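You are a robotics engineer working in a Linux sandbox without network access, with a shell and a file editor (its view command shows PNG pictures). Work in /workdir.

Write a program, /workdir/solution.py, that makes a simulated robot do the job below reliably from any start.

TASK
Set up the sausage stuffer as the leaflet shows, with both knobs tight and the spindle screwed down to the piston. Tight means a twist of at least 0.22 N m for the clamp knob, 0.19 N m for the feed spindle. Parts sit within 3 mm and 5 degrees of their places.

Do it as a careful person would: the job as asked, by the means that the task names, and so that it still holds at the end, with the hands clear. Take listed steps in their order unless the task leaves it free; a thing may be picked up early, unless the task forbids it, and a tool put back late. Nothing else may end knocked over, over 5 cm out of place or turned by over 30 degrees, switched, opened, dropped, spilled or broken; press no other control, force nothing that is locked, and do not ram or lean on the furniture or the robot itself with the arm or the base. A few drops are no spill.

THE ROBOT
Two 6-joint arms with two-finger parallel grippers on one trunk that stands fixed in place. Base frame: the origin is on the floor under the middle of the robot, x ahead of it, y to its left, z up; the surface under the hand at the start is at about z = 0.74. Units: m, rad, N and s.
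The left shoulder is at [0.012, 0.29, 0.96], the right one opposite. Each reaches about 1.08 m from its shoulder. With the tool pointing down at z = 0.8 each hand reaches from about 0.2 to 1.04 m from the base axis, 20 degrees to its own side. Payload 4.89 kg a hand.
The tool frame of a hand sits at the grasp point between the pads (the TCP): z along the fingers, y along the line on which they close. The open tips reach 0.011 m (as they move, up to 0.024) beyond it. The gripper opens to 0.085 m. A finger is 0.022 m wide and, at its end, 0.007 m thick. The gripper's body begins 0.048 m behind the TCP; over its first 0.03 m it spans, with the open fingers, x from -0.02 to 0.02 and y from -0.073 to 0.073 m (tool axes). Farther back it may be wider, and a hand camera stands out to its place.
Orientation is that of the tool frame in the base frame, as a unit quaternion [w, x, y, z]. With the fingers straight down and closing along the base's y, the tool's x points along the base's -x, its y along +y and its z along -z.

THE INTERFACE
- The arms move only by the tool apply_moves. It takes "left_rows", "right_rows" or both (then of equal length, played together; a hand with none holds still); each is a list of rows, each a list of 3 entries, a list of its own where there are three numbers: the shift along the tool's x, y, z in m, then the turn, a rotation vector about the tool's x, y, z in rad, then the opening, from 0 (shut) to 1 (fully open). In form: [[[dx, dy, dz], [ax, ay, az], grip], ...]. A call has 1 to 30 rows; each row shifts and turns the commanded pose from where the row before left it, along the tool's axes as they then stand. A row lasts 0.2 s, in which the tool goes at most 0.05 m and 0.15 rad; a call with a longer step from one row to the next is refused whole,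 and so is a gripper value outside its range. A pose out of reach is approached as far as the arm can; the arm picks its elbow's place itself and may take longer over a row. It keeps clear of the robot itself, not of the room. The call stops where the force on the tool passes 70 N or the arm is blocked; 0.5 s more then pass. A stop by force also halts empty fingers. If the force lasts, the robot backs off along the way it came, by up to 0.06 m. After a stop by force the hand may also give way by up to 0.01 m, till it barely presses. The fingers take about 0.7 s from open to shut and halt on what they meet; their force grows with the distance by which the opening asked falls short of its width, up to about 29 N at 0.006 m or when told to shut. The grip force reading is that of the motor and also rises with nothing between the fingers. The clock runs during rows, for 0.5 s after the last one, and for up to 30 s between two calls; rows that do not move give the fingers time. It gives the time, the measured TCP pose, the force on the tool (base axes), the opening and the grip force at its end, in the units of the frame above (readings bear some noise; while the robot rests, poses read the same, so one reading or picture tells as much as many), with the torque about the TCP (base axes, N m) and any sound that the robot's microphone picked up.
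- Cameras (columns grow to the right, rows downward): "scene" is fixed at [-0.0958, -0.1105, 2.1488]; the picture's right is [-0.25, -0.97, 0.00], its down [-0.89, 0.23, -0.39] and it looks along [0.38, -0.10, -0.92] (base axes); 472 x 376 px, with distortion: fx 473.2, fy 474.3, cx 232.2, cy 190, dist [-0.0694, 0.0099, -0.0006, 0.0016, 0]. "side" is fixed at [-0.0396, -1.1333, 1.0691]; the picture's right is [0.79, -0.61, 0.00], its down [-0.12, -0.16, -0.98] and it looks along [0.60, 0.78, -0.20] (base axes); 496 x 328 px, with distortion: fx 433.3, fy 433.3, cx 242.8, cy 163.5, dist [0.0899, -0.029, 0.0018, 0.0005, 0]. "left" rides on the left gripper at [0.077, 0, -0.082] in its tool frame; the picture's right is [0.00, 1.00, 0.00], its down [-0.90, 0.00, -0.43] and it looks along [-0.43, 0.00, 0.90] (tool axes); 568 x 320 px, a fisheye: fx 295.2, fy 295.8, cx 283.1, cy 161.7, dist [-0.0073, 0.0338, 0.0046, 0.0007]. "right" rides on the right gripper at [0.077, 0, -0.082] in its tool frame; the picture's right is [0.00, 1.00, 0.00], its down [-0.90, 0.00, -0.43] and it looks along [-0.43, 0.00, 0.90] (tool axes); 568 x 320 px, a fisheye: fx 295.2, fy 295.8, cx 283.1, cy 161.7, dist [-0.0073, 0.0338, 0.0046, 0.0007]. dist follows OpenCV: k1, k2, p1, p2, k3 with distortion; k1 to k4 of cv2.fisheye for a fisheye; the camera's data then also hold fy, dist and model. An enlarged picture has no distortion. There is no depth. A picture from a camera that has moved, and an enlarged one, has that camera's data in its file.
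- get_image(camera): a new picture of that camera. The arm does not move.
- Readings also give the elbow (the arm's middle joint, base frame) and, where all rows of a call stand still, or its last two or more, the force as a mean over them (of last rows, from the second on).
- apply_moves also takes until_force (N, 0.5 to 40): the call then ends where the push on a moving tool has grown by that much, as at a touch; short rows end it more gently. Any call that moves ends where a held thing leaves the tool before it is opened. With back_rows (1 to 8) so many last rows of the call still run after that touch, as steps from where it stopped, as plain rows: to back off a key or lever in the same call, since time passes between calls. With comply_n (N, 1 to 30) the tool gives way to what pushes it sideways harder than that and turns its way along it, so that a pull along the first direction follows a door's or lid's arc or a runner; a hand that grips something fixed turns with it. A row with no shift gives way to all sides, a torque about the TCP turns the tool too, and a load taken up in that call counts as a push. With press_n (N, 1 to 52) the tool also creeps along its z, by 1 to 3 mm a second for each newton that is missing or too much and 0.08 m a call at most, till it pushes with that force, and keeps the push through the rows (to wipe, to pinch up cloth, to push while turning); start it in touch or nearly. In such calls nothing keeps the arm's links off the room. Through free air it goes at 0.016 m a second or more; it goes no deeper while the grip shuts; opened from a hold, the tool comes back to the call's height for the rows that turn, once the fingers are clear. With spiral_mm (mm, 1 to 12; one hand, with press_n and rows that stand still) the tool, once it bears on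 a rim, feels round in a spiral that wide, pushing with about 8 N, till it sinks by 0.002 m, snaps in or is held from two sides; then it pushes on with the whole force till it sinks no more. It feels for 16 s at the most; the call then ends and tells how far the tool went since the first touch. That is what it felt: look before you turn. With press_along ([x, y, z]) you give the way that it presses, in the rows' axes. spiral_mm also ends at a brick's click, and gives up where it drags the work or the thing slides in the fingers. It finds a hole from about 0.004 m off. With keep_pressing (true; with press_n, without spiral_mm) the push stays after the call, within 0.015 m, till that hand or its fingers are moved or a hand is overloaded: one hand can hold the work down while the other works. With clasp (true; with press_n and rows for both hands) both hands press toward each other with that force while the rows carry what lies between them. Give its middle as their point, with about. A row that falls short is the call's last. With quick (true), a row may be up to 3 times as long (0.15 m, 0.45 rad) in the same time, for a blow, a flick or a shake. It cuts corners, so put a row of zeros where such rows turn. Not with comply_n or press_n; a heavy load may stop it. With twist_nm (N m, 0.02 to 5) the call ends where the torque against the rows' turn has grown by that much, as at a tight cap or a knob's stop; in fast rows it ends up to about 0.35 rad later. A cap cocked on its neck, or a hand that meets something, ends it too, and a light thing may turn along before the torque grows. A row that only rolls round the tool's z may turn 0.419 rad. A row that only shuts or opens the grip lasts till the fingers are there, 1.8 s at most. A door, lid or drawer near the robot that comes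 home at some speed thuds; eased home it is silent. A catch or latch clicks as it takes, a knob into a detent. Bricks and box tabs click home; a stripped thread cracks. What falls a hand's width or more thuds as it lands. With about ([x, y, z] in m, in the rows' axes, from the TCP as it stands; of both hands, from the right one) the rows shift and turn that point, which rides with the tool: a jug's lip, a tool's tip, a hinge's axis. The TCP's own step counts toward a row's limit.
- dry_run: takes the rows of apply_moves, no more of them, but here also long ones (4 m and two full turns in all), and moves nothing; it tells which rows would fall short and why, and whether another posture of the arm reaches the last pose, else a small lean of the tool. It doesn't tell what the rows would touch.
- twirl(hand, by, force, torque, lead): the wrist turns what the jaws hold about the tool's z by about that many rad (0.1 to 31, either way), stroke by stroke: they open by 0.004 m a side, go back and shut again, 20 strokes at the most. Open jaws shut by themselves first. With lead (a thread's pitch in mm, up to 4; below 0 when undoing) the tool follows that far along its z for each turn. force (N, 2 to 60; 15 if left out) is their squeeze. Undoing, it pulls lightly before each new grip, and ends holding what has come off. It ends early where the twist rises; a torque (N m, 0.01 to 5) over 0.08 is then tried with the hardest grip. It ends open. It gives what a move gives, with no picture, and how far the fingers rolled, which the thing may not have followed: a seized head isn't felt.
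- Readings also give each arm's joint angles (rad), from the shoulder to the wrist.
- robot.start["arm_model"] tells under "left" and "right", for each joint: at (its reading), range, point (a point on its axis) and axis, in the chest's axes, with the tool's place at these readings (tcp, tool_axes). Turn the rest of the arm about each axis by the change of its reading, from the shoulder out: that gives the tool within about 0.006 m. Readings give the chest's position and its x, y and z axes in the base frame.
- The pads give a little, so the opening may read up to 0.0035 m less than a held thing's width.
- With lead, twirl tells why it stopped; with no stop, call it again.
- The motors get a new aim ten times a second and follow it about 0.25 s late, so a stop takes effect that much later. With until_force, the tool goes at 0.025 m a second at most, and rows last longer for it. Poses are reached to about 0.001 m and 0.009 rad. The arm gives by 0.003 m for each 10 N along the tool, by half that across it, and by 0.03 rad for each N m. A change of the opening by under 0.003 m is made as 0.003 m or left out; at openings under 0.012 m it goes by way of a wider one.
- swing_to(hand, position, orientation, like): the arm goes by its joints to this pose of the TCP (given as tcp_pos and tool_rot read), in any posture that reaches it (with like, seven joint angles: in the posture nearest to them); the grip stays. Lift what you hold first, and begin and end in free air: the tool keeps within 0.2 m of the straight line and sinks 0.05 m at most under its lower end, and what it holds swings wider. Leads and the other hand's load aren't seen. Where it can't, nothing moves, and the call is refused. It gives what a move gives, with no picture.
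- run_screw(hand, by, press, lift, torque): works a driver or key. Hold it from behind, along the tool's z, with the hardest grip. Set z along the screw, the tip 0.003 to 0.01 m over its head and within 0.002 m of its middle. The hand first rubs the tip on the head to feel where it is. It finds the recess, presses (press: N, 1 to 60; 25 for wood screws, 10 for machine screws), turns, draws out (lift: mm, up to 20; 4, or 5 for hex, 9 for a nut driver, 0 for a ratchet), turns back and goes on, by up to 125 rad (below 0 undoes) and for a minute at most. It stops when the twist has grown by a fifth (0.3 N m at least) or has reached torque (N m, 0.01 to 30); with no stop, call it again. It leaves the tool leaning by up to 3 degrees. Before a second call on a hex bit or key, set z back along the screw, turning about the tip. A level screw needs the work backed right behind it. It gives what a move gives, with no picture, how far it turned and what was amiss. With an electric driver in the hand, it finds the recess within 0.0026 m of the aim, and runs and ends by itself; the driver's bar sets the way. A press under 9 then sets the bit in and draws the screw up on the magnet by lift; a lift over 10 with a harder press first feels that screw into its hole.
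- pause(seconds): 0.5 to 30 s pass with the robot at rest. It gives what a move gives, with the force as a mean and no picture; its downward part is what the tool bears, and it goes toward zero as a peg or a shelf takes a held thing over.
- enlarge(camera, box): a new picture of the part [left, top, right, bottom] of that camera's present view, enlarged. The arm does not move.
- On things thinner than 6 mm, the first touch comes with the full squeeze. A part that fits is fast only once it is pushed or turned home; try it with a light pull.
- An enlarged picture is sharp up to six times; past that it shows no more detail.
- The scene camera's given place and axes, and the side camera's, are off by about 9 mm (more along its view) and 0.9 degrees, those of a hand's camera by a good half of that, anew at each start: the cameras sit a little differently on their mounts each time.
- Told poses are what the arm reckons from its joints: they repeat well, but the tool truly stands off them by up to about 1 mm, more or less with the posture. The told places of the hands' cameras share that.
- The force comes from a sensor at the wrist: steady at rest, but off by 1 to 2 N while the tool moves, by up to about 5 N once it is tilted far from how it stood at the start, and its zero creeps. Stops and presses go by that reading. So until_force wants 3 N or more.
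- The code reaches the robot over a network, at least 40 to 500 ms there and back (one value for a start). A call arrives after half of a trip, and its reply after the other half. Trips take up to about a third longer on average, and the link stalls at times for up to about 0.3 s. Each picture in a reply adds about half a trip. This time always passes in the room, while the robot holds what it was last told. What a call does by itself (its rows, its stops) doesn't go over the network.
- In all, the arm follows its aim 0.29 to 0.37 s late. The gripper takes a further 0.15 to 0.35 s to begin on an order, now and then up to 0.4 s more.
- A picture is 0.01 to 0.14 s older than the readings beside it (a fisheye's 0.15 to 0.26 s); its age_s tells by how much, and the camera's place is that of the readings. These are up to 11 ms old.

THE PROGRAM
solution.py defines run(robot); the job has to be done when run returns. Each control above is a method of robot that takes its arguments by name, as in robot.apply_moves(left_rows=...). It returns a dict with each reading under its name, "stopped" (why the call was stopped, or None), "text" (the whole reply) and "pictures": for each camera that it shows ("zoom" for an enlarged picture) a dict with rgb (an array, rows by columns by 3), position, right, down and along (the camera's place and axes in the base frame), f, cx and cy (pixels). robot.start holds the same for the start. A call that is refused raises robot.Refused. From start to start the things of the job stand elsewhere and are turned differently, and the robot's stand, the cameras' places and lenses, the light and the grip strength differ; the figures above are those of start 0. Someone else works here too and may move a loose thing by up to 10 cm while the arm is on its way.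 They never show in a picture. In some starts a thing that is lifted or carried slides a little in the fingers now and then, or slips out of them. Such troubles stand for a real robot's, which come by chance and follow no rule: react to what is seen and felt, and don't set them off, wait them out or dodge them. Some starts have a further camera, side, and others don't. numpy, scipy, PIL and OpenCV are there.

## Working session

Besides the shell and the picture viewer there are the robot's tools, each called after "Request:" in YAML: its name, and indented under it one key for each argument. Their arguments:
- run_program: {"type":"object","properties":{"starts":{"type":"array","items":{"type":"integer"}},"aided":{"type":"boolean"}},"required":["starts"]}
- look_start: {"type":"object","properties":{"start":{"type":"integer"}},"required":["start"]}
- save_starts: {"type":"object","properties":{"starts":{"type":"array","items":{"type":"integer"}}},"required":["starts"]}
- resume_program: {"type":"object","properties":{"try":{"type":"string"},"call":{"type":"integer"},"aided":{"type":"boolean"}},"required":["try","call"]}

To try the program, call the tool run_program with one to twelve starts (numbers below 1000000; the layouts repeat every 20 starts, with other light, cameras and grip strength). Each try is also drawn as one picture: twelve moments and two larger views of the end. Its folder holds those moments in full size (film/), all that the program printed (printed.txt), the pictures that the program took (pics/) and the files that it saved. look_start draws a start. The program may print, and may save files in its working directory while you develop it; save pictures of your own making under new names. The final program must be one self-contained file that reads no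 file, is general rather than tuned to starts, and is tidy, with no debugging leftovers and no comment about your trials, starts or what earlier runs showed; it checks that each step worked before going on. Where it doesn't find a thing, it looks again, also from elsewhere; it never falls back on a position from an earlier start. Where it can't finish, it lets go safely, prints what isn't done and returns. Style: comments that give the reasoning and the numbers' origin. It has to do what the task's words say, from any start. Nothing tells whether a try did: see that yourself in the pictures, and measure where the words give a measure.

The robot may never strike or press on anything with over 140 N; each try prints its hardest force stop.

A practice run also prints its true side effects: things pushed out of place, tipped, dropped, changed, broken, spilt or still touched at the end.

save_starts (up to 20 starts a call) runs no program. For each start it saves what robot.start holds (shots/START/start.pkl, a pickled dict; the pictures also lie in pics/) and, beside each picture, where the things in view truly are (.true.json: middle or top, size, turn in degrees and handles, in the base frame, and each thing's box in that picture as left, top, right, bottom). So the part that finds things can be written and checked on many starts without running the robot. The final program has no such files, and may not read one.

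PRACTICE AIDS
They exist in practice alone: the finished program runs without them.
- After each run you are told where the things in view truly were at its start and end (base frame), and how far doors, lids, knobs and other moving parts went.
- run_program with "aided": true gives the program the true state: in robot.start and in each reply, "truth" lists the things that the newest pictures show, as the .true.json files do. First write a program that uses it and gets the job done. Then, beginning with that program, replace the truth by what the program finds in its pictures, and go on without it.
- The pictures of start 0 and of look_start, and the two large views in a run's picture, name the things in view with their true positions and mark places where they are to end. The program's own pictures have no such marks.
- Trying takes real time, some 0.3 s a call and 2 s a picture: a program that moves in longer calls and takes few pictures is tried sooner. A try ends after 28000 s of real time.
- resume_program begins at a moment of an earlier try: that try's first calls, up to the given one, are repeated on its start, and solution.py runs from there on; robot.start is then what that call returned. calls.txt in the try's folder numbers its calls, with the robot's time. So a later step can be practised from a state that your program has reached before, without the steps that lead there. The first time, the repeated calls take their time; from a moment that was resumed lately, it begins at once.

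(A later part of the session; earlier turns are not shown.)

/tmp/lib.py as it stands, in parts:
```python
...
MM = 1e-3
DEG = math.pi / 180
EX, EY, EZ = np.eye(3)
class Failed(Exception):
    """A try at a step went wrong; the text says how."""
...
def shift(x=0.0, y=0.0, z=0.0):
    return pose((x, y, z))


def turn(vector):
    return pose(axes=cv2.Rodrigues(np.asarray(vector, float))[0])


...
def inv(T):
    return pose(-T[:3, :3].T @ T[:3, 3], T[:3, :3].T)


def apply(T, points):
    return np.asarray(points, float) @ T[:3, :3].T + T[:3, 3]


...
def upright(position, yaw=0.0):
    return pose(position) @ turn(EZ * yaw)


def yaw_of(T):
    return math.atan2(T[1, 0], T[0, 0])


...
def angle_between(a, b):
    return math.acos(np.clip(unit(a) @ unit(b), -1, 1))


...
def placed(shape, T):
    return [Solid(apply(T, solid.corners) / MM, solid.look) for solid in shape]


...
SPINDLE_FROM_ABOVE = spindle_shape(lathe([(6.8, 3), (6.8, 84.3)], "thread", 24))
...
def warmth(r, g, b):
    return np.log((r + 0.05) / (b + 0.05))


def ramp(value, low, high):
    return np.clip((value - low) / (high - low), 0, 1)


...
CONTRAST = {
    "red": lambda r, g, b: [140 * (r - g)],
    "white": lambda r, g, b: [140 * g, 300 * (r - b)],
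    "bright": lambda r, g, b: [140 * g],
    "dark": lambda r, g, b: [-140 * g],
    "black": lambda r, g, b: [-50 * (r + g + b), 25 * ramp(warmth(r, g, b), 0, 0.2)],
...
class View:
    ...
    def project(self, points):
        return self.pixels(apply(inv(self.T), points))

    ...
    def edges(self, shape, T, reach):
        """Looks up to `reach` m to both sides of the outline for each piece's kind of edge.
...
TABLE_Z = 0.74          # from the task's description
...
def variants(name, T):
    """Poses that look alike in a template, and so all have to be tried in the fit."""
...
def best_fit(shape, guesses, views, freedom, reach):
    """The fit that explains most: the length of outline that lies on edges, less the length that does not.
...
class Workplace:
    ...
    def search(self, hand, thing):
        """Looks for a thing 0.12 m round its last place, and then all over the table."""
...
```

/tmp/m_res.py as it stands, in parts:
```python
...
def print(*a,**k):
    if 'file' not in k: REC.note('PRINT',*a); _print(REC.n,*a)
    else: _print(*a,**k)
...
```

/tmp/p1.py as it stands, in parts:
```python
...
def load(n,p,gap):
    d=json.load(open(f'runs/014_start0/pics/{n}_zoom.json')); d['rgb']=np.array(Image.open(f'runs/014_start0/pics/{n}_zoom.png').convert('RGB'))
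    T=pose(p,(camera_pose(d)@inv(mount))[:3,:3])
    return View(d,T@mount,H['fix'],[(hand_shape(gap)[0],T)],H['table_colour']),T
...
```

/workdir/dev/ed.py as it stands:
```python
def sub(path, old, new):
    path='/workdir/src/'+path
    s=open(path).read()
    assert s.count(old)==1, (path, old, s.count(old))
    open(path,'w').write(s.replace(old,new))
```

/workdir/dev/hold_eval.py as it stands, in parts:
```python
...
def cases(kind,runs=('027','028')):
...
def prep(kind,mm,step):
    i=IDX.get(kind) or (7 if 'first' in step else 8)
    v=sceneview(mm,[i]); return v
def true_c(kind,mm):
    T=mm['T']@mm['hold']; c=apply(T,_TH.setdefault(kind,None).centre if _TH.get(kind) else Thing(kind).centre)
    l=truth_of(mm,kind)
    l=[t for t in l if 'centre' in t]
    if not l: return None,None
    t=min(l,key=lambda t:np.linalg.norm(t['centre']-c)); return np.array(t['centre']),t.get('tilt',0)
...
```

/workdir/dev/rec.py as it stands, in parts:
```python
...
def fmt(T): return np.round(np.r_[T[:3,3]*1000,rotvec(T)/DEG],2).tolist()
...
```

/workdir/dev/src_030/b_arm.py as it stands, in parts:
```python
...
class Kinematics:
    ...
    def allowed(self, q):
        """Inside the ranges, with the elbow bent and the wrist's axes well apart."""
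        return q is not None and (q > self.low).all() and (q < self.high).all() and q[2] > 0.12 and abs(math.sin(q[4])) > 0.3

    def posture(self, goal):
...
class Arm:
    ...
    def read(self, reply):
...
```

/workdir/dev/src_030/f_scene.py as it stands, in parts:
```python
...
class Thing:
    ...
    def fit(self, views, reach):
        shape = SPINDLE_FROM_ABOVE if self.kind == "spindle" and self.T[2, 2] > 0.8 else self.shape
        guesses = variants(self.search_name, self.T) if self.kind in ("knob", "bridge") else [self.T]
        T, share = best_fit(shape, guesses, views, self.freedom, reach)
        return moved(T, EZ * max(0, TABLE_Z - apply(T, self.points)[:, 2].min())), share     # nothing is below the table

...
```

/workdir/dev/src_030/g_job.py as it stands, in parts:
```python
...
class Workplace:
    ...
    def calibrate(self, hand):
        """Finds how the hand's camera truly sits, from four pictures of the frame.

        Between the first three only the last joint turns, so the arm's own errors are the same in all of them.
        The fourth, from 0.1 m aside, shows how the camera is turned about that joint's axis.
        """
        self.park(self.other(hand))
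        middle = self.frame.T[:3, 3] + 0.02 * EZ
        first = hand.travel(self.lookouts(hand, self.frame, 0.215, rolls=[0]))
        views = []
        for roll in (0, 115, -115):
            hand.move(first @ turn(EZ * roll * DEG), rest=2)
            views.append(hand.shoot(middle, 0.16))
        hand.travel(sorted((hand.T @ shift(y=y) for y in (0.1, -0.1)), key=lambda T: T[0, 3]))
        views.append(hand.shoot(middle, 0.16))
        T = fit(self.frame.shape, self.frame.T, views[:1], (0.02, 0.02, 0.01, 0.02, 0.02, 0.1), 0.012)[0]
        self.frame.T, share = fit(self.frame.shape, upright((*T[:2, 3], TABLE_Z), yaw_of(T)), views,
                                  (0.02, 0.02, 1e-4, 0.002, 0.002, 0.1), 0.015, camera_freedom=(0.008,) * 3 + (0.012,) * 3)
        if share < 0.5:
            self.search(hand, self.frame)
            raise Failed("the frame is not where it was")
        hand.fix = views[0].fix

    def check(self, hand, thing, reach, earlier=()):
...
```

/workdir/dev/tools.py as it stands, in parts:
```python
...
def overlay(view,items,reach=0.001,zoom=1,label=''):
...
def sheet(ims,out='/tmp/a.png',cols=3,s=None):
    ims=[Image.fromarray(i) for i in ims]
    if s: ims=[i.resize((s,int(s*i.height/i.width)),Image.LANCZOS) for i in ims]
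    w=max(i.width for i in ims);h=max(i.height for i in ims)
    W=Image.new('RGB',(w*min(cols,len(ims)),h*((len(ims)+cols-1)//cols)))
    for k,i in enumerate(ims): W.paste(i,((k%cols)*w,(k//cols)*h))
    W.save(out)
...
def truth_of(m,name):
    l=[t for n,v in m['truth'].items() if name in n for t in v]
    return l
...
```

```bash
cd /workdir && cat > /tmp/e1.py <<'E'
exec(open('/workdir/dev/ed.py').read())
sub('b_arm.py','''        """Inside the ranges, with the elbow bent and the wrist's axes well apart."""
        return q is not None and (q > self.low).all() and (q < self.high).all() and q[2] > 0.12 and abs(math.sin(q[4])) > 0.3
''','''        """Inside the ranges, with the wrist's axes well apart and the elbow neither straight nor folded onto the body."""
        return (q is not None and (q > self.low).all() and (q < self.high).all()
                and 0.12 < q[2] < 2.755 and abs(math.sin(q[4])) > 0.3)
''')
sub('f_scene.py','''        T = fit(self.frame.shape, self.frame.T, views[:1], (0.02, 0.02, 0.01, 0.02, 0.02, 0.1), 0.012)[0]
        self.frame.T, share = fit(self.frame.shape, upright((*T[:2, 3], TABLE_Z), yaw_of(T)), views,
                                  (0.02, 0.02, 1e-4, 0.002, 0.002, 0.1), 0.015, camera_freedom=(0.008,) * 3 + (0.012,) * 3)
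        if share < 0.5:
            self.search(hand, self.frame)
            raise Failed("the frame is not where it was")
        hand.fix = views[0].fix
''','''        shape = self.frame.shape
        T, share = best_fit(shape, variants("frame", self.frame.T), views[:1], (0.02, 0.02, 0.01, 0.02, 0.02, 0.1), 0.012)
        for reach in (0.035, 0.008):    # a camera that is 15 mm off shows the frame 30 mm off after a half turn
            T, share = fit(shape, upright((*T[:2, 3], TABLE_Z), yaw_of(T)), views, (0.02, 0.02, 1e-4, 0.002, 0.002, 0.1), reach,
                           camera_freedom=(0.008,) * 3 + (0.012,) * 3)
        if share < 0.7:
            self.search(hand, self.frame)
            raise Failed("the frame is not where it was")
        self.frame.T, hand.fix = T, views[0].fix
''')
E
python3 /tmp/e1.py
cat > /tmp/s.py <<'E'
exec(open('/workdir/dev/hold_eval.py').read().split("if __name__")[0])
import pickle
kind='spindle'; th=Thing(kind); C=[]
for run,n,mm,step,sh in cases(kind,('027','028','029','030')):
    hold=mm['hold']
    tc,tilt=true_c(kind,mm)
    C.append((run,n,mm,step,sh,tc,tilt))
    print(run,n,'hub' if hold[2,2]<-0.8 else 'screw',sh,None if tc is None else np.round((apply(mm['T']@hold,th.centre)-tc)/MM,1),tilt,np.round(apply(mm['T']@hold,[0,0,0])[2],3))
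pickle.dump(C,open('/tmp/spindle_cases.pkl','wb'))
E
python3 /tmp/s.py | awk '{print}' | head -120
```

```text
027_start0 372 screw 0.7 [-0.1 -0.8  0.3] 44 0.922
027_start0 385 hub 0.67 [-0.2 -0.7  0.5] 1 0.93
027_start0 395 hub 0.71 [ 0.8 -2.1  0.9] 0 0.914
027_start10 363 screw 0.42 [-0.1 -0.2  1.2] 44 0.922
027_start10 376 hub 0.64 [0.5 1.2 0.4] 1 0.929
027_start10 386 hub 0.64 [ 0.4 -0.5  1.4] 0 0.914
027_start13 446 screw 0.56 [-0.9 -0.5  1.2] 45 0.921
027_start13 459 hub 0.71 [-1.2 -1.3  1.7] 0 0.93
027_start13 466 hub 0.77 [ 0.7 -1.9  0.4] 0 0.913
027_start17 379 screw 0.57 [ 0.5 -0.4  1. ] 45 0.923
027_start17 392 hub 0.77 [-0.4  0.6  1.4] 1 0.928
027_start17 402 hub 0.76 [0.2 0.8 1.5] 3 0.915
027_start17 404 hub 0.73 [ 0.9 -0.7  1.8] 3 0.93
027_start17 410 hub 0.73 [ 0.5 -1.1  1.2] 0 0.914
027_start18 349 screw 0.72 [-0.2  0.7  0.2] 45 0.922
027_start18 362 hub 0.77 [-0.7 -0.4  1.4] 0 0.929
027_start18 372 hub 0.8 [ 0.3 -0.7  0.7] 0 0.913
027_start19 339 screw 0.28 [-0.6 -1.2  0.7] 45 0.921
027_start19 351 hub 0.56 [ 0.7 -1.6  3.5] 2 0.93
027_start19 359 hub 0.57 [ 0.4 -0.4  0.3] 0 0.913
027_start4 377 screw 0.25 [-0.7 -1.1  0.7] 45 0.923
027_start4 390 hub 0.68 [ 1.6 -1.3  5.7] 2 0.93
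027_start4 396 hub 0.68 [ 1.2 -1.5  1.3] 0 0.914
027_start7 367 screw 0.42 [ 0.4 -0.2 -0.4] 44 0.922
027_start7 380 hub 0.7 [-0.2  0.8 -0. ] 1 0.931
027_start7 390 hub 0.76 [ 1.  -0.1  0.4] 0 0.913
028_start21 374 screw 0.31 [ 0.7 -0.1  0.2] 44 0.922
028_start21 387 hub 0.88 [-0.5  0.6  5.8] 1 0.93
028_start21 394 hub 0.86 [ 1.5 -1.3  1. ] 0 0.914
028_start22 377 screw 0.27 [-0.8 -0.9  1.6] 43 0.922
028_start22 390 hub 0.76 [0.3 1.3 1.2] 1 0.928
028_start22 400 hub 0.78 [0.9 0.4 2.1] 0 0.915
028_start25 360 screw 0.32 [-0.7 -1.   0.6] 44 0.923
028_start25 372 hub 0.73 [ 1.9  0.4 -0.1] 2 0.93
028_start25 378 hub 0.8 [0.4 0.3 0.1] 0 0.913
028_start26 347 screw 0.62 [-0.   0.3  0.4] 44 0.922
028_start26 360 hub 0.6 [0.5 0.7 0.8] 0 0.929
028_start26 370 hub 0.68 [ 0.4 -0.   0.4] 0 0.913
028_start28 355 screw 0.31 [ 0.8 -0.8  0.7] 46 0.922
028_start28 368 hub 0.78 [-0.8  2.  -0.2] 1 0.93
028_start28 374 hub 0.75 [ 0.5 -0.2  0.9] 0 0.914
028_start29 353 screw 0.53 [ 0.4 -0.3  1.3] 45 0.922
028_start29 365 hub 0.7 [-0.1  2.3  1.6] 1 0.928
028_start29 375 hub 0.75 [ 0.5 -0.9  1.1] 0 0.914
028_start31 552 screw 0.29 [ 0.9 -0.6  0.4] 44 0.922
028_start31 564 hub 0.53 [-0.1  1.1  0.6] 1 0.929
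028_start31 574 hub 0.51 [ 0.7 -2.7  0.3] 3 0.916
028_start31 576 hub 0.5 [ 1.9 -3.5 -0.2] 3 0.929
028_start31 585 hub 0.55 [ 2.7 -5.1  0.5] 7 0.916
028_start31 587 hub 0.51 [ 3.5 -5.8  0.6] 7 0.928
028_start31 592 hub 0.51 [ 5.4 -8.2  0.7] 11 0.917
028_start31 594 hub 0.46 [ 6.5 -9.7  1.4] 11 0.928
028_start31 603 hub 0.47 [ 6.3 -9.6  0.3] 13 0.916
028_start31 605 hub 0.52 [  6.6 -10.2   0.7] 13 0.929
028_start31 614 hub 0.52 [ 5.6 -7.8  0.8] 10 0.917
028_start31 616 hub 0.49 [ 5.8 -8.7  1.2] 10 0.929
028_start31 624 hub 0.52 [ 6.  -8.4  0.2] 12 0.916
028_start31 626 hub 0.47 [ 6.4 -8.8  0.1] 12 0.929
028_start31 631 hub 0.49 [ 6.1 -9.1  0.3] 12 0.916
028_start31 633 hub 0.52 [ 6.4 -8.9  0.1] 12 0.929
028_start31 641 hub 0.48 [ 6.2 -6.3  0.8] 10 0.917
028_start31 643 hub 0.55 [ 5.5 -6.6  0.5] 10 0.929
028_start31 649 hub 0.5 [ 4.7 -4.3  1.2] 7 0.917
028_start31 653 hub 0.48 [ 4.5 -6.1  0.4] 8 0.929
028_start31 663 hub 0.5 [ 4.2 -6.3  0.6] 8 0.916
028_start31 665 hub 0.52 [ 5.1 -7.6  1.1] 8 0.929
028_start31 671 hub 0.51 [ 7.5 -8.9  0.2] 13 0.916
028_start31 673 hub 0.45 [  8.5 -10.3   0.7] 13 0.929
028_start31 681 hub 0.52 [  9.3 -11.6   0.1] 18 0.904
028_start31 683 hub 0.58 [ 7.9 -8.8 -0.8] 17 0.929
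028_start31 692 hub 0.48 [ 6.5 -5.8  0.6] 10 0.916
028_start31 694 hub 0.49 [ 5.4 -5.9  0.7] 10 0.929
028_start31 703 hub 0.51 [ 5.8 -6.6  0.7] 10 0.916
028_start31 705 hub 0.49 [ 5.8 -7.2  0.2] 10 0.929
028_start31 715 hub 0.53 [ 5.9 -6.9 -0.1] 11 0.916
028_start31 717 hub 0.49 [ 6.7 -6.5  0.9] 11 0.93
028_start31 727 hub 0.51 [ 6.7 -7.1  0. ] 12 0.916
028_start31 729 hub 0.45 [ 7.1 -9.3  0.6] 12 0.929
028_start31 736 hub 0.47 [ 8.  -8.7  0.3] 15 0.915
028_start31 738 hub 0.5 [ 7.8 -8.5 -0.4] 14 0.928
028_start31 744 hub 0.51 [ 6.7 -7.9 -0.5] 13 0.915
028_start31 749 hub 0.42 [-10.4   2.9  -0.8] 47 0.927
028_start31 759 screw 0.55 [ 0.6 -0.1  1.2] 41 0.927
028_start31 796 screw 0.3 [-0.1 -1.3  0.7] 45 0.923
028_start31 808 hub 0.55 [0.8 0.4 0.1] 1 0.929
028_start31 814 hub 0.58 [-0.1 -1.3  0.6] 0 0.913
028_start32 337 screw 0.73 [-0.7  0.7 -0.2] 44 0.923
028_start32 350 hub 0.67 [ 0.2 -0.1  0.3] 0 0.928
028_start32 360 hub 0.66 [ 1.1 -0.1  0.8] 0 0.914
028_start34 324 screw 0.34 [-0.5 -1.5  1.9] 44 0.922
028_start34 336 hub 0.58 [ 1.3  0.6 -0.7] 1 0.928
028_start34 345 hub 0.59 [ 0.2 -0.3  1.2] 0 0.914
028_start35 573 screw 0.5 [-1.  -0.8  0.8] 46 0.922
028_start35 586 hub 0.79 [ 0.9 -0.5  3.6] 1 0.928
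028_start35 594 hub 0.8 [ 1.2 -1.1  1.3] 0 0.914
028_start36 326 screw 0.28 [-0.9 -0.2  0.3] 46 0.922
028_start36 339 hub 0.62 [-0.6 -1.4  0.8] 1 0.93
028_start36 348 hub 0.59 [-0.4 -1.5  0.7] 0 0.913
029_start23 380 screw 0.35 [1.  0.1 0.8] 44 0.921
029_start23 393 hub 0.66 [ 0.5 -0.3  5.3] 2 0.93
029_start23 403 hub 0.69 [ 0.9 -0.3  0.8] 0 0.914
030_start31 348 screw 0.33 [ 0.1 -0.8  1.2] 44 0.922
030_start31 360 hub 0.58 [0.3 0.3 0.3] 1 0.928
030_start31 368 hub 0.6 [-0.2 -1.2  0.6] 0 0.913
030_start41 338 screw 0.32 [-0.3 -0.5  0.8] 44 0.922
030_start41 351 hub 0.77 [1.6 0.2 0.9] 2 0.93
030_start41 358 hub 0.77 [ 1.1 -0.8  0.6] 0 0.913
030_start42 350 screw 0.4 [-0.2 -1.   1. ] 44 0.921
030_start42 363 hub 0.76 [ 0.2  1.1 -0.2] 1 0.931
030_start42 370 hub 0.74 [ 0.9 -1.3  1.1] 0 0.914
030_start44 353 screw 0.32 [ 0.1 -1.5  1. ] 45 0.922
030_start44 366 hub 0.71 [-0.2  2.1 -0.6] 1 0.93
030_start44 375 hub 0.66 [ 0.5 -1.5  1.2] 0 0.914
030_start45 364 screw 0.29 [-0.1 -1.1  1.2] 44 0.921
030_start45 376 hub 0.76 [ 1.   0.4 -0.7] 1 0.928
030_start45 385 hub 0.81 [0.4 0.1 1.1] 0 0.914
030_start46 372 screw 0.54 [ 0.5 -0.9  0.7] 44 0.922
030_start46 385 hub 0.49 [0.4 3.6 1.1] 4 0.929
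030_start46 394 hub 0.58 [ 6.1 -3.5  0.7] 8 0.917
030_start46 396 hub 0.55 [ 6.5 -4.   0.5] 9 0.928Traceback (most recent call last):
  File "/tmp/e1.py", line 8, in <module>
    sub('f_scene.py','''        T = fit(self.frame.shape, self.frame.T, views[:1], (0.02, 0.02, 0.01, 0.02, 0.02, 0.1), 0.012)[0]
    ~~~^^^^^^^^^^^^^^^^^^^^^^^^^^^^^^^^^^^^^^^^^^^^^^^^^^^^^^^^^^^^^^^^^^^^^^^^^^^^^^^^^^^^^^^^^^^^^^^^^^^^^^^^^^^^^^^^^^^^^^^^^^
            self.frame.T, share = fit(self.frame.shape, upright((*T[:2, 3], TABLE_Z), yaw_of(T)), views,
            ^^^^^^^^^^^^^^^^^^^^^^^^^^^^^^^^^^^^^^^^^^^^^^^^^^^^^^^^^^^^^^^^^^^^^^^^^^^^^^^^^^^^^^^^^^^^
    ...<13 lines>...
            self.frame.T, hand.fix = T, views[0].fix
            ^^^^^^^^^^^^^^^^^^^^^^^^^^^^^^^^^^^^^^^^
    ''')
    ^^^^
  File "<string>", line 4, in sub
AssertionError: ('/workdir/src/f_scene.py', '        T = fit(self.frame.shape, self.frame.T, views[:1], (0.02, 0.02, 0.01, 0.02, 0.02, 0.1), 0.012)[0]\n        self.frame.T, share = fit(self.frame.shape, upright((*T[:2, 3], TABLE_Z), yaw_of(T)), views,\n                                  (0.02, 0.02, 1e-4, 0.002, 0.002, 0.1), 0.015, camera_freedom=(0.008,) * 3 + (0.012,) * 3)\n        if share < 0.5:\n            self.search(hand, self.frame)\n            raise Failed("the frame is not where it was")\n        hand.fix = views[0].fix\n', 0)
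```

```bash
cd /workdir && grep -n "def calibrate" src/*.py; sed -i "s/sub('f_scene.py'/sub('g_job.py'/" /tmp/e1.py && python3 - <<'E'
s=open('/tmp/e1.py').read()
i=s.index("sub('b_arm.py'"); j=s.index("sub('g_job.py'")
exec(s[:i]+s[j:])
E
grep -n "2.755" src/*.py; python3 /tmp/s.py | tail -22
```

```text
src/g_job.py:120:    def calibrate(self, hand):
src/b_arm.py:56:                and 0.12 < q[2] < 2.755 and abs(math.sin(q[4])) > 0.3)
030_start46 548 hub 0.57 [ 4.  -5.8  0.3] 8 0.916
030_start46 550 hub 0.56 [ 4.  -5.7  0.1] 8 0.929
030_start46 559 hub 0.58 [ 6.1 -7.3  0.2] 11 0.916
030_start46 561 hub 0.59 [ 4.1 -5.9  0.2] 11 0.929
030_start46 568 hub 0.57 [ 4.2 -6.6  3.4] 8 0.919
030_start46 573 hub 0.55 [-8.2  2.3 -1.6] 47 0.929
030_start46 583 screw 0.58 [ 0.2 -0.1  1. ] 46 0.933
030_start46 622 screw 0.33 [ 0.  -0.4  0.7] 49 0.923
030_start46 634 hub 0.75 [-2.6  0.9  6.6] 1 0.928
030_start46 642 hub 0.74 [ 1.3 -0.2  1.7] 0 0.914
030_start47 400 screw 0.42 [ 0.2 -0.2 -0.4] 45 0.921
030_start47 413 hub 0.74 [ 0.5  0.1 -0.8] 0 0.93
030_start47 423 hub 0.81 [ 0.8 -0.9  0.6] 0 0.913
030_start48 353 screw 0.34 [-0.7 -1.2  0.6] 44 0.921
030_start48 366 hub 0.76 [0.7 0.6 0.7] 1 0.93
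030_start48 372 hub 0.77 [ 0.6 -0.9  0.4] 0 0.913
030_start49 416 screw 0.38 [-0.2 -0.6  0.6] 45 0.921
030_start49 428 hub 0.7 [-0.7 -0.7  0.4] 1 0.929
030_start49 434 hub 0.7 [-0.  -2.2  1.4] 0 0.914
030_start53 384 screw 0.56 [-0.4 -0.5  0.7] 44 0.921
030_start53 397 hub 0.68 [1.3 1.1 1.3] 2 0.929
030_start53 404 hub 0.79 [ 0.3 -0.6  0.8] 0 0.914
```

```bash
cd /workdir && cat > /tmp/s2.py <<'E'
exec(open('/workdir/dev/hold_eval.py').read().split("if __name__")[0])
import pickle
C=pickle.load(open('/tmp/spindle_cases.pkl','rb')); th=Thing('spindle')
C=[c for c in C if c[2]['hold'][2,2]<-0.8]
big=[c for c in C if c[6]>=4 and c[6]<20][::3]; small=[c for c in C if c[6]<4][::2]
LOOKS={'A':CONTRAST['thread'],
 'B':lambda r,g,b:[60*ramp(b,0.35,0.75)],
 'C':lambda r,g,b:[60*ramp(b,0.35,0.75),45*ramp(b,0.15,0.4)*(1-ramp(warmth(r,g,b),0.3,0.7))],
 'D':lambda r,g,b:[60*ramp(b,0.25,0.75)*(1-ramp(warmth(r,g,b),0.3,0.7))]}
SL=[np.eye(4),turn(EY*7*DEG),turn(-EY*7*DEG),turn(EX*5*DEG),turn(-EX*5*DEG),shift(z=0.005)]
name=sys.argv[1]
for lk in name:
  CONTRAST['thread']=LOOKS[lk]
  for label,cs in (('small',small),('big',big)):
    out=[]
    for run,n,mm,step,sh,tc,tilt in cs:
        v=prep('spindle',mm,step); hold=mm['hold']; sp=placed(SPINDLE_FROM_ABOVE,hold)
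        fr=np.r_[0.004,0.002,0.004,0.06,0.1,0.15]; o=[]
        for gs in (SL[:1],SL):
            T,s=best_fit(sp,[mm['T']@g for g in gs],[v],fr,0.004); P=T@hold
            e=mm['T'][:3,:3].T@(apply(P,th.centre)-tc)/MM; o.append((s,np.hypot(e[0],e[1]),angle_between(P[:3,2],EZ)/DEG-tilt))
        out.append(o)
    a=np.array(out)
    print(lk,label,len(a),'| single: bad',(a[:,0,1]>2).sum(),'med',np.median(a[:,0],0).round(2),'low',(a[:,0,0]<0.5).sum(),'| multi: bad',(a[:,1,1]>2).sum(),'med',np.median(a[:,1],0).round(2),'low',(a[:,1,0]<0.5).sum(),flush=True)
E
export OMP_NUM_THREADS=1; (time python3 /tmp/s2.py AB) > /tmp/o1 2>&1 & python3 /tmp/s2.py CD > /tmp/o2 2>&1; wait; cat /tmp/o1 /tmp/o2
```

```text
A small 33 | single: bad 3 med [0.71 1.03 0.43] low 0 | multi: bad 6 med [0.73 0.96 0.47] low 0
A big 23 | single: bad 22 med [ 0.52 10.52 -7.94] low 9 | multi: bad 20 med [ 0.55  7.01 -5.56] low 2
B small 33 | single: bad 4 med [0.71 1.07 0.45] low 0 | multi: bad 6 med [0.72 0.99 0.48] low 0
B big 23 | single: bad 22 med [ 0.52 10.23 -7.92] low 9 | multi: bad 19 med [ 0.55  7.04 -5.94] low 2

real	1m9.481s
user	1m5.333s
sys	0m0.306s
C small 33 | single: bad 3 med [0.71 1.03 0.43] low 0 | multi: bad 6 med [0.73 0.96 0.47] low 0
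C big 23 | single: bad 22 med [ 0.52 10.51 -7.94] low 9 | multi: bad 20 med [ 0.55  7.   -5.56] low 2
D small 33 | single: bad 2 med [0.73 0.82 0.45] low 0 | multi: bad 0 med [0.73 0.77 0.33] low 0
D big 23 | single: bad 22 med [ 0.52 10.31 -8.05] low 9 | multi: bad 20 med [ 0.54  6.92 -6.41] low 2
```

```bash
cd /workdir && cat > /tmp/s3.py <<'E'
exec(open('/workdir/dev/hold_eval.py').read().split("if __name__")[0])
import pickle
C=pickle.load(open('/tmp/spindle_cases.pkl','rb')); th=Thing('spindle')
CONTRAST['thread']=lambda r,g,b:[60*ramp(b,0.25,0.75)*(1-ramp(warmth(r,g,b),0.3,0.7))]
want=[('030_start46',385),('030_start46',394),('030_start46',396),('028_start31',564),('028_start31',576),('028_start31',594)]
ims=[]
SL=[np.eye(4),turn(EY*7*DEG),turn(-EY*7*DEG),turn(EX*5*DEG),turn(-EX*5*DEG),shift(z=0.005)]
for run,n,mm,step,sh,tc,tilt in C:
    if (run,n) in want:
        v=prep('spindle',mm,step); hold=mm['hold']; sp=placed(SPINDLE_FROM_ABOVE,hold)
        fr=np.r_[0.004,0.002,0.004,0.06,0.1,0.15]
        T,s=best_fit(sp,[mm['T']@g for g in SL],[v],fr,0.004)
        e0=mm['T'][:3,:3].T@(tc-apply(mm['T']@hold,th.centre))/MM
        e=mm['T'][:3,:3].T@(tc-apply(T@hold,th.centre))/MM
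        print(run,n,'true-prior (tool axes)',e0.round(1),'true-fit',e.round(1),s,tilt,truth_of(mm,'spindle')[0] if n==385 else '')
        im=overlay(v,[(sp,T)],label=f'{run[4:]} {n} {s:.2f}')
        q=v.project(tc[None])[0]; cv2.circle(im,(int(q[0]),int(q[1])),4,(255,255,0),-1)
        ims.append(im)
sheet(ims,cols=3,s=560)
E
python3 /tmp/s3.py
```

```text
028_start31 564 true-prior (tool axes) [1.1 0.4 0.6] true-fit [-0.3 -0.5  0.9] 0.5341880341880342 1 
028_start31 576 true-prior (tool axes) [-4.   0.4  0.1] true-fit [-0.8  0.1 -0. ] 0.521551724137931 3 
028_start31 594 true-prior (tool axes) [-11.1   1.2   3.5] true-fit [-3.1  2.2  1.3] 0.47619047619047616 11 
030_start46 385 true-prior (tool axes) [2.3 2.8 1.1] true-fit [-0.6 -0.9 -0.1] 0.6271186440677966 4 {'name': 'feed spindle', 'centre': [0.561, 0.056, 0.982], 'size': [0.1, 0.03, 0.108], 'yaw': -16.0, 'tilt': 4, 'foot_top_z': [0.926, 1.037]}
030_start46 394 true-prior (tool axes) [-6.7  1.2  1.8] true-fit [-6.7 -0.5  1.8] 0.5604838709677419 8 
030_start46 396 true-prior (tool axes) [-7.4  1.   1.8] true-fit [-7.8 -0.4  2. ] 0.5465587044534413 9 
```

View /tmp/a.png

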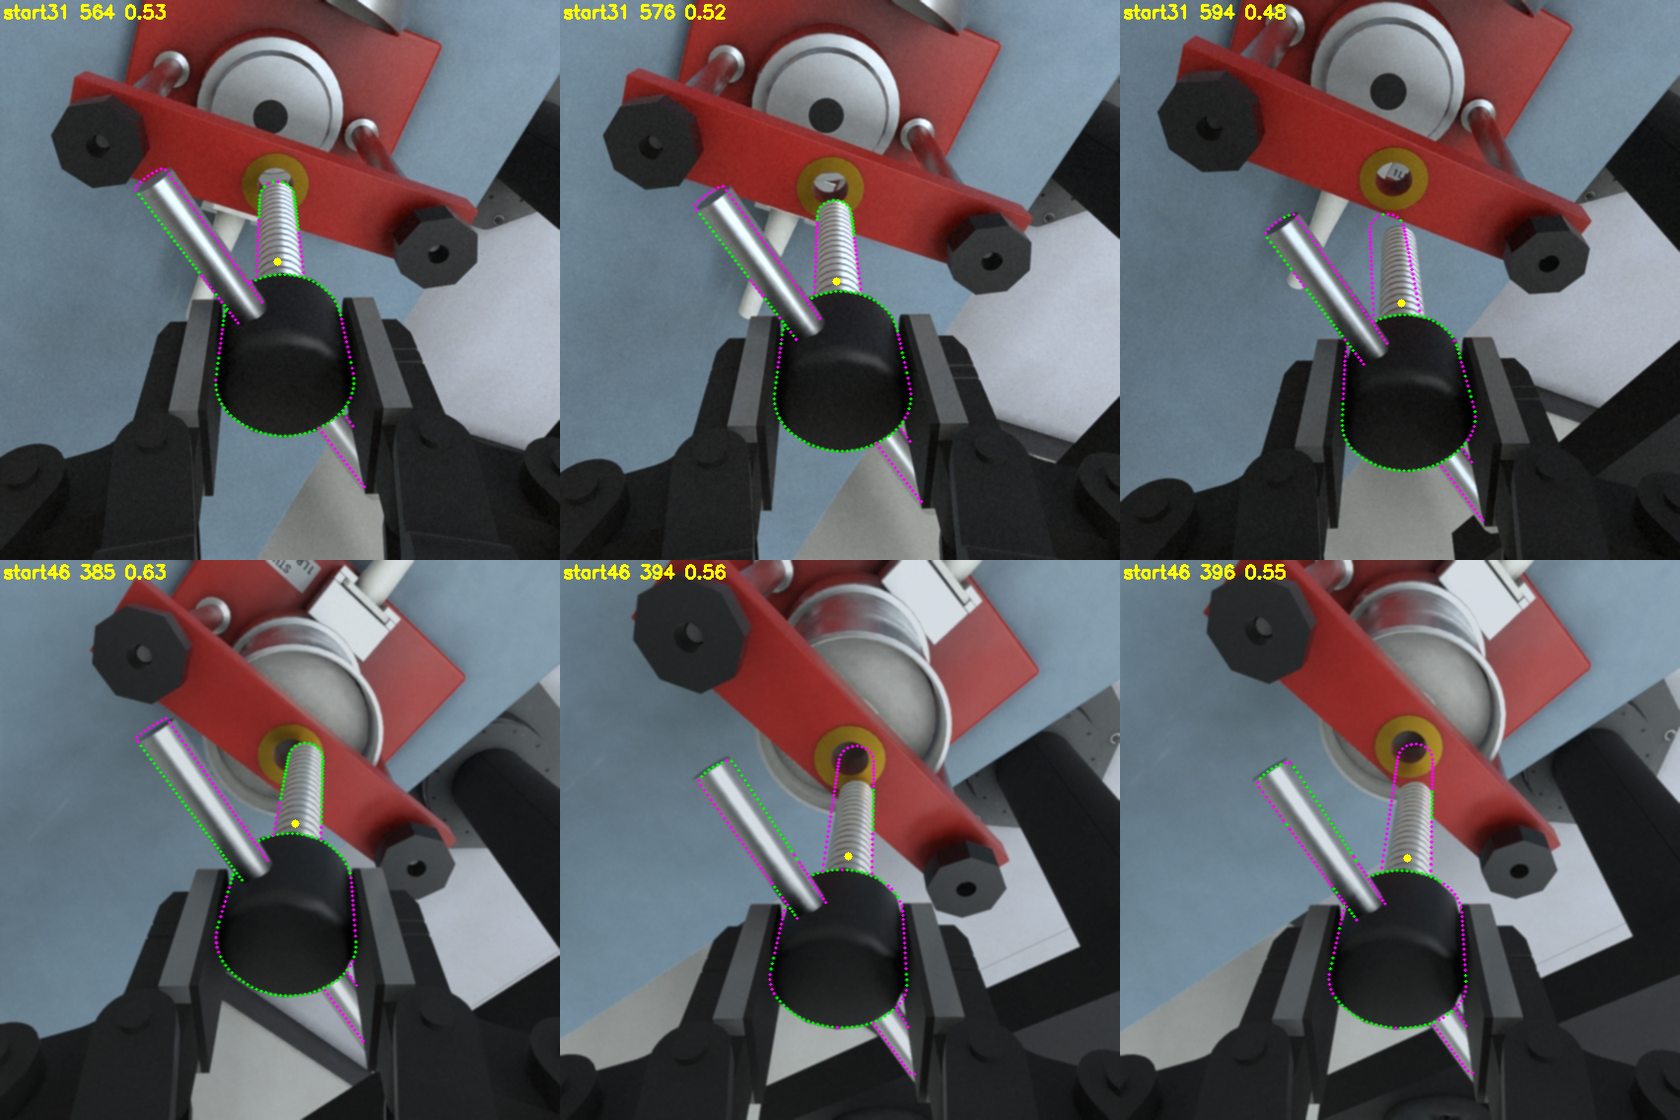

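```bash
cd /workdir && cat > /tmp/s4.py <<'E'
exec(open('/workdir/dev/hold_eval.py').read().split("if __name__")[0])
import pickle
C=pickle.load(open('/tmp/spindle_cases.pkl','rb')); th=Thing('spindle')
CONTRAST['thread']=lambda r,g,b:[60*ramp(b,0.25,0.75)*(1-ramp(warmth(r,g,b),0.3,0.7))]
want=[('030_start46',394),('028_start31',594),('028_start31',585)]
ims=[]
for run,n,mm,step,sh,tc,tilt in C:
    if (run,n) in want:
        v=prep('spindle',mm,step); hold=mm['hold']; sp=placed(SPINDLE_FROM_ABOVE,hold)
        fr=np.r_[0.004,0.002,0.004,0.06,0.1,0.15]; best=None
        for a in (0,-4,-8,-12,-16):
            T,s=fit(sp,mm['T']@turn(EY*a*DEG),[v],fr,0.004)
            e=mm['T'][:3,:3].T@(tc-apply(T@hold,th.centre))/MM
            p,nn,o,off,st=v.edges(sp,T,0.0008)
            print(run,n,a,round(s,2),e.round(1),fmt(inv(mm['T'])@T) if 0 else '',[(int(((st>8)&(abs(off)<1.5))[o==k].sum()),int((o==k).sum())) for k in range(4)])
            if best is None or abs(e[0])<best[0]: best=abs(e[0]),T
        ims.append(overlay(v,[(sp,best[1])],label=f'{run[4:]} {n}'))
sheet(ims,cols=3,s=660)
E
python3 /tmp/s4.py
```

```text
028_start31 585 0 0.53 [-6.5  0.6  1.6]  [(61, 90), (16, 60), (0, 22), (25, 74)]
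028_start31 585 -4 0.54 [-0.1 -0.4  0.4]  [(69, 90), (18, 47), (0, 20), (25, 75)]
028_start31 585 -8 0.53 [-0.1 -0.4  0.5]  [(68, 90), (18, 47), (0, 19), (25, 75)]
028_start31 585 -12 0.54 [-0.1 -0.4  0.5]  [(68, 90), (18, 47), (0, 19), (25, 75)]
028_start31 585 -16 0.5 [ 3.4 -1.1  1.3]  [(67, 89), (2, 38), (0, 17), (23, 74)]
028_start31 594 0 0.46 [-14.3   1.7   5.9]  [(42, 71), (8, 70), (2, 24), (22, 73)]
028_start31 594 -4 0.51 [-8.1  2.3  2.5]  [(59, 87), (1, 61), (0, 20), (34, 72)]
028_start31 594 -8 0.48 [-3.   2.2  1.3]  [(62, 88), (2, 51), (0, 19), (26, 73)]
028_start31 594 -12 0.47 [-2.4  1.6  1.2]  [(65, 87), (4, 49), (0, 20), (26, 73)]
028_start31 594 -16 0.48 [-2.2  1.4  1.1]  [(66, 87), (3, 49), (0, 19), (25, 73)]
030_start46 394 0 0.55 [-8.7 -0.5  3. ]  [(39, 88), (10, 63), (0, 18), (56, 78)]
030_start46 394 -4 0.57 [-6.1 -0.5  1.6]  [(50, 89), (9, 59), (0, 19), (36, 77)]
030_start46 394 -8 0.54 [ 0.3 -0.5  0.4]  [(62, 89), (22, 46), (0, 21), (29, 77)]
030_start46 394 -12 0.54 [ 0.3 -0.5  0.4]  [(62, 89), (22, 46), (0, 21), (29, 77)]
030_start46 394 -16 0.54 [ 0.3 -0.5  0.4]  [(62, 89), (22, 46), (0, 21), (29, 77)]
```

View /tmp/a.png

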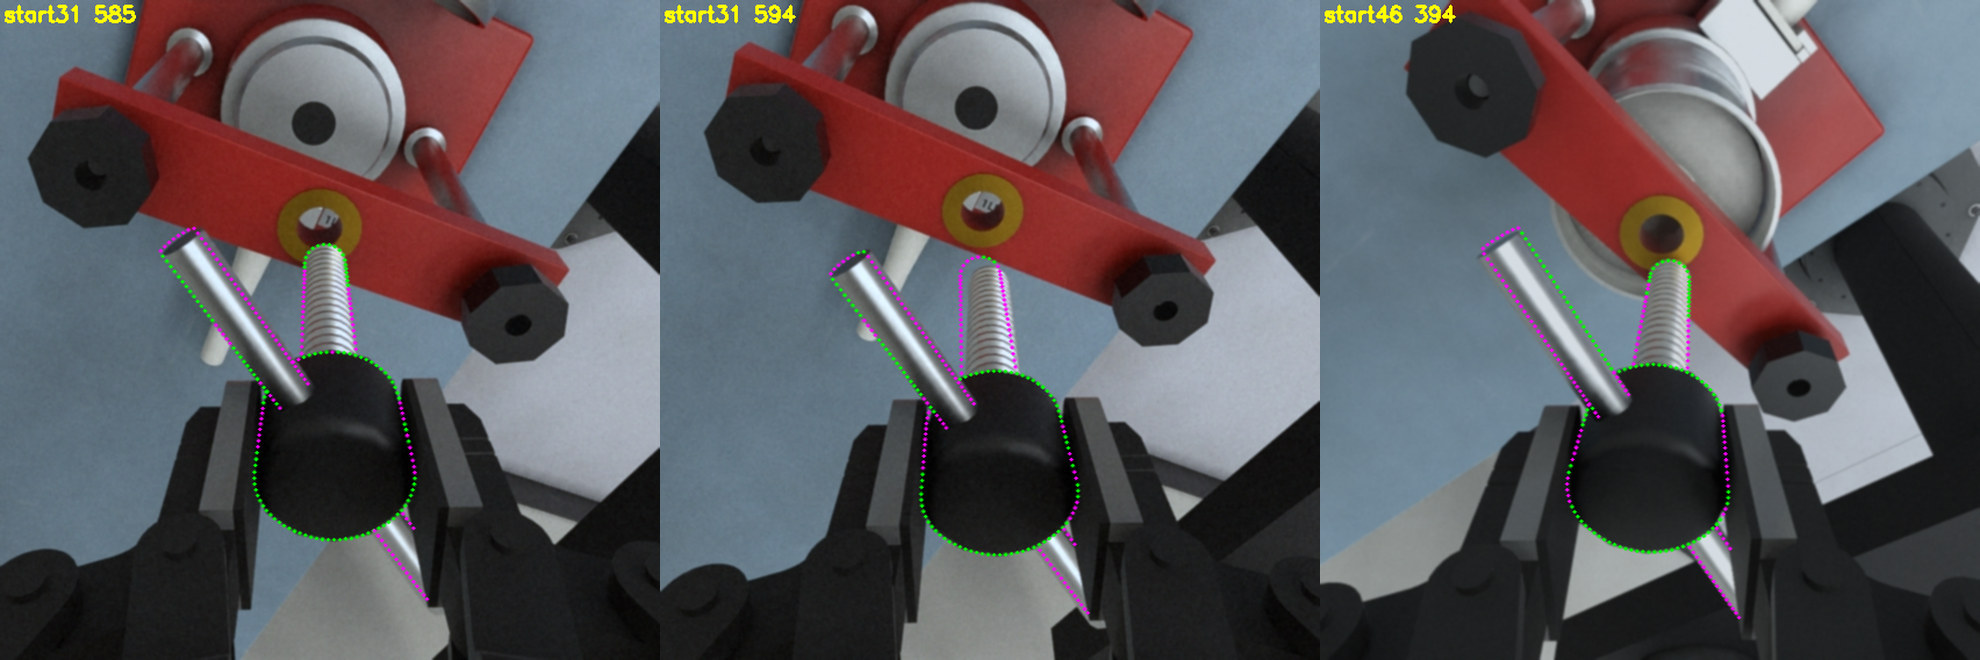

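```bash
cd /workdir && cat > /tmp/s2.py <<'E'
exec(open('/workdir/dev/hold_eval.py').read().split("if __name__")[0])
import pickle,copy
C=pickle.load(open('/tmp/spindle_cases.pkl','rb')); th=Thing('spindle')
C=[c for c in C if c[2]['hold'][2,2]<-0.8]
big=[c for c in C if c[6]>=4 and c[6]<20][::3]; small=[c for c in C if c[6]<4]
def neutral(r,g,b): return ramp(b,0.25,0.75)*(1-ramp(warmth(r,g,b),0.3,0.7))
LOOKS={'D':lambda r,g,b:[60*neutral(r,g,b)],
'E':lambda r,g,b:[60*neutral(r,g,b),45*neutral(r,g,b)*ramp(warmth(r,g,b),-0.02,0.18)]}
SL=[np.eye(4)]+[turn(EY*a*DEG) for a in (5,-5,10,-10,15,-15)]+[turn(EX*5*DEG),turn(-EX*5*DEG),shift(z=0.005)]
shape=[copy.copy(s) for s in SPINDLE_FROM_ABOVE]
for s in shape[2:]: s.look=None
for lk in sys.argv[1]:
  CONTRAST['thread']=LOOKS[lk]
  for label,cs in (('small',small),('big',big)):
    out=[]
    for run,n,mm,step,sh,tc,tilt in cs:
        v=prep('spindle',mm,step); hold=mm['hold']; sp=placed(shape,hold)
        fr=np.r_[0.004,0.002,0.004,0.06,0.1,0.02]; o=[]
        for gs in (SL[:1],SL):
            T,s=best_fit(sp,[mm['T']@g for g in gs],[v],fr,0.004); P=T@hold
            e=mm['T'][:3,:3].T@(apply(P,th.centre)-tc)/MM; o.append((s,np.hypot(e[0],e[1]),angle_between(P[:3,2],EZ)/DEG-tilt,e[0],e[1]))
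        out.append(o)
        if o[1][1]>2: print('  ',run,n,tilt,np.round(o,1).tolist())
    a=np.array(out)
    print(lk,label,len(a),'| single: bad',(a[:,0,1]>2).sum(),'med',np.median(a[:,0],0).round(2),'low',(a[:,0,0]<0.5).sum(),'| multi: bad',(a[:,1,1]>2).sum(),'med',np.median(a[:,1],0).round(2),'low',(a[:,1,0]<0.5).sum(),flush=True)
E
export OMP_NUM_THREADS=1; (time python3 /tmp/s2.py D) > /tmp/o1 2>&1 & python3 /tmp/s2.py E > /tmp/o2 2>&1; wait; cat /tmp/o1 /tmp/o2
```

```text
D small 65 | single: bad 2 med [0.82 0.72 0.38 0.63 0.01] low 1 | multi: bad 0 med [0.83 0.72 0.38 0.62 0.01] low 0
   028_start31 653 8 [[0.5, 11.7, -2.6, 11.5, -1.9], [0.7, 4.9, 10.1, -4.9, 0.3]]
   030_start46 474 13 [[0.5, 5.8, -7.7, 5.7, -1.1], [0.5, 3.1, -4.1, 3.0, -0.8]]
D big 23 | single: bad 21 med [ 0.51  9.21 -7.98  9.21 -1.17] low 11 | multi: bad 2 med [0.64 0.87 0.29 0.26 0.34] low 0

real	1m2.659s
user	0m56.449s
sys	0m0.257s
E small 65 | single: bad 3 med [0.86 0.75 0.38 0.66 0.02] low 1 | multi: bad 0 med [0.87 0.74 0.38 0.64 0.02] low 0
   030_start46 491 15 [[0.8, 2.9, -3.2, 2.7, 1.1], [0.8, 2.4, -2.3, 2.2, 1.1]]
E big 23 | single: bad 20 med [ 0.68  3.56 -4.28  3.48  0.22] low 1 | multi: bad 1 med [0.87 0.95 0.22 0.63 0.33] low 0
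```

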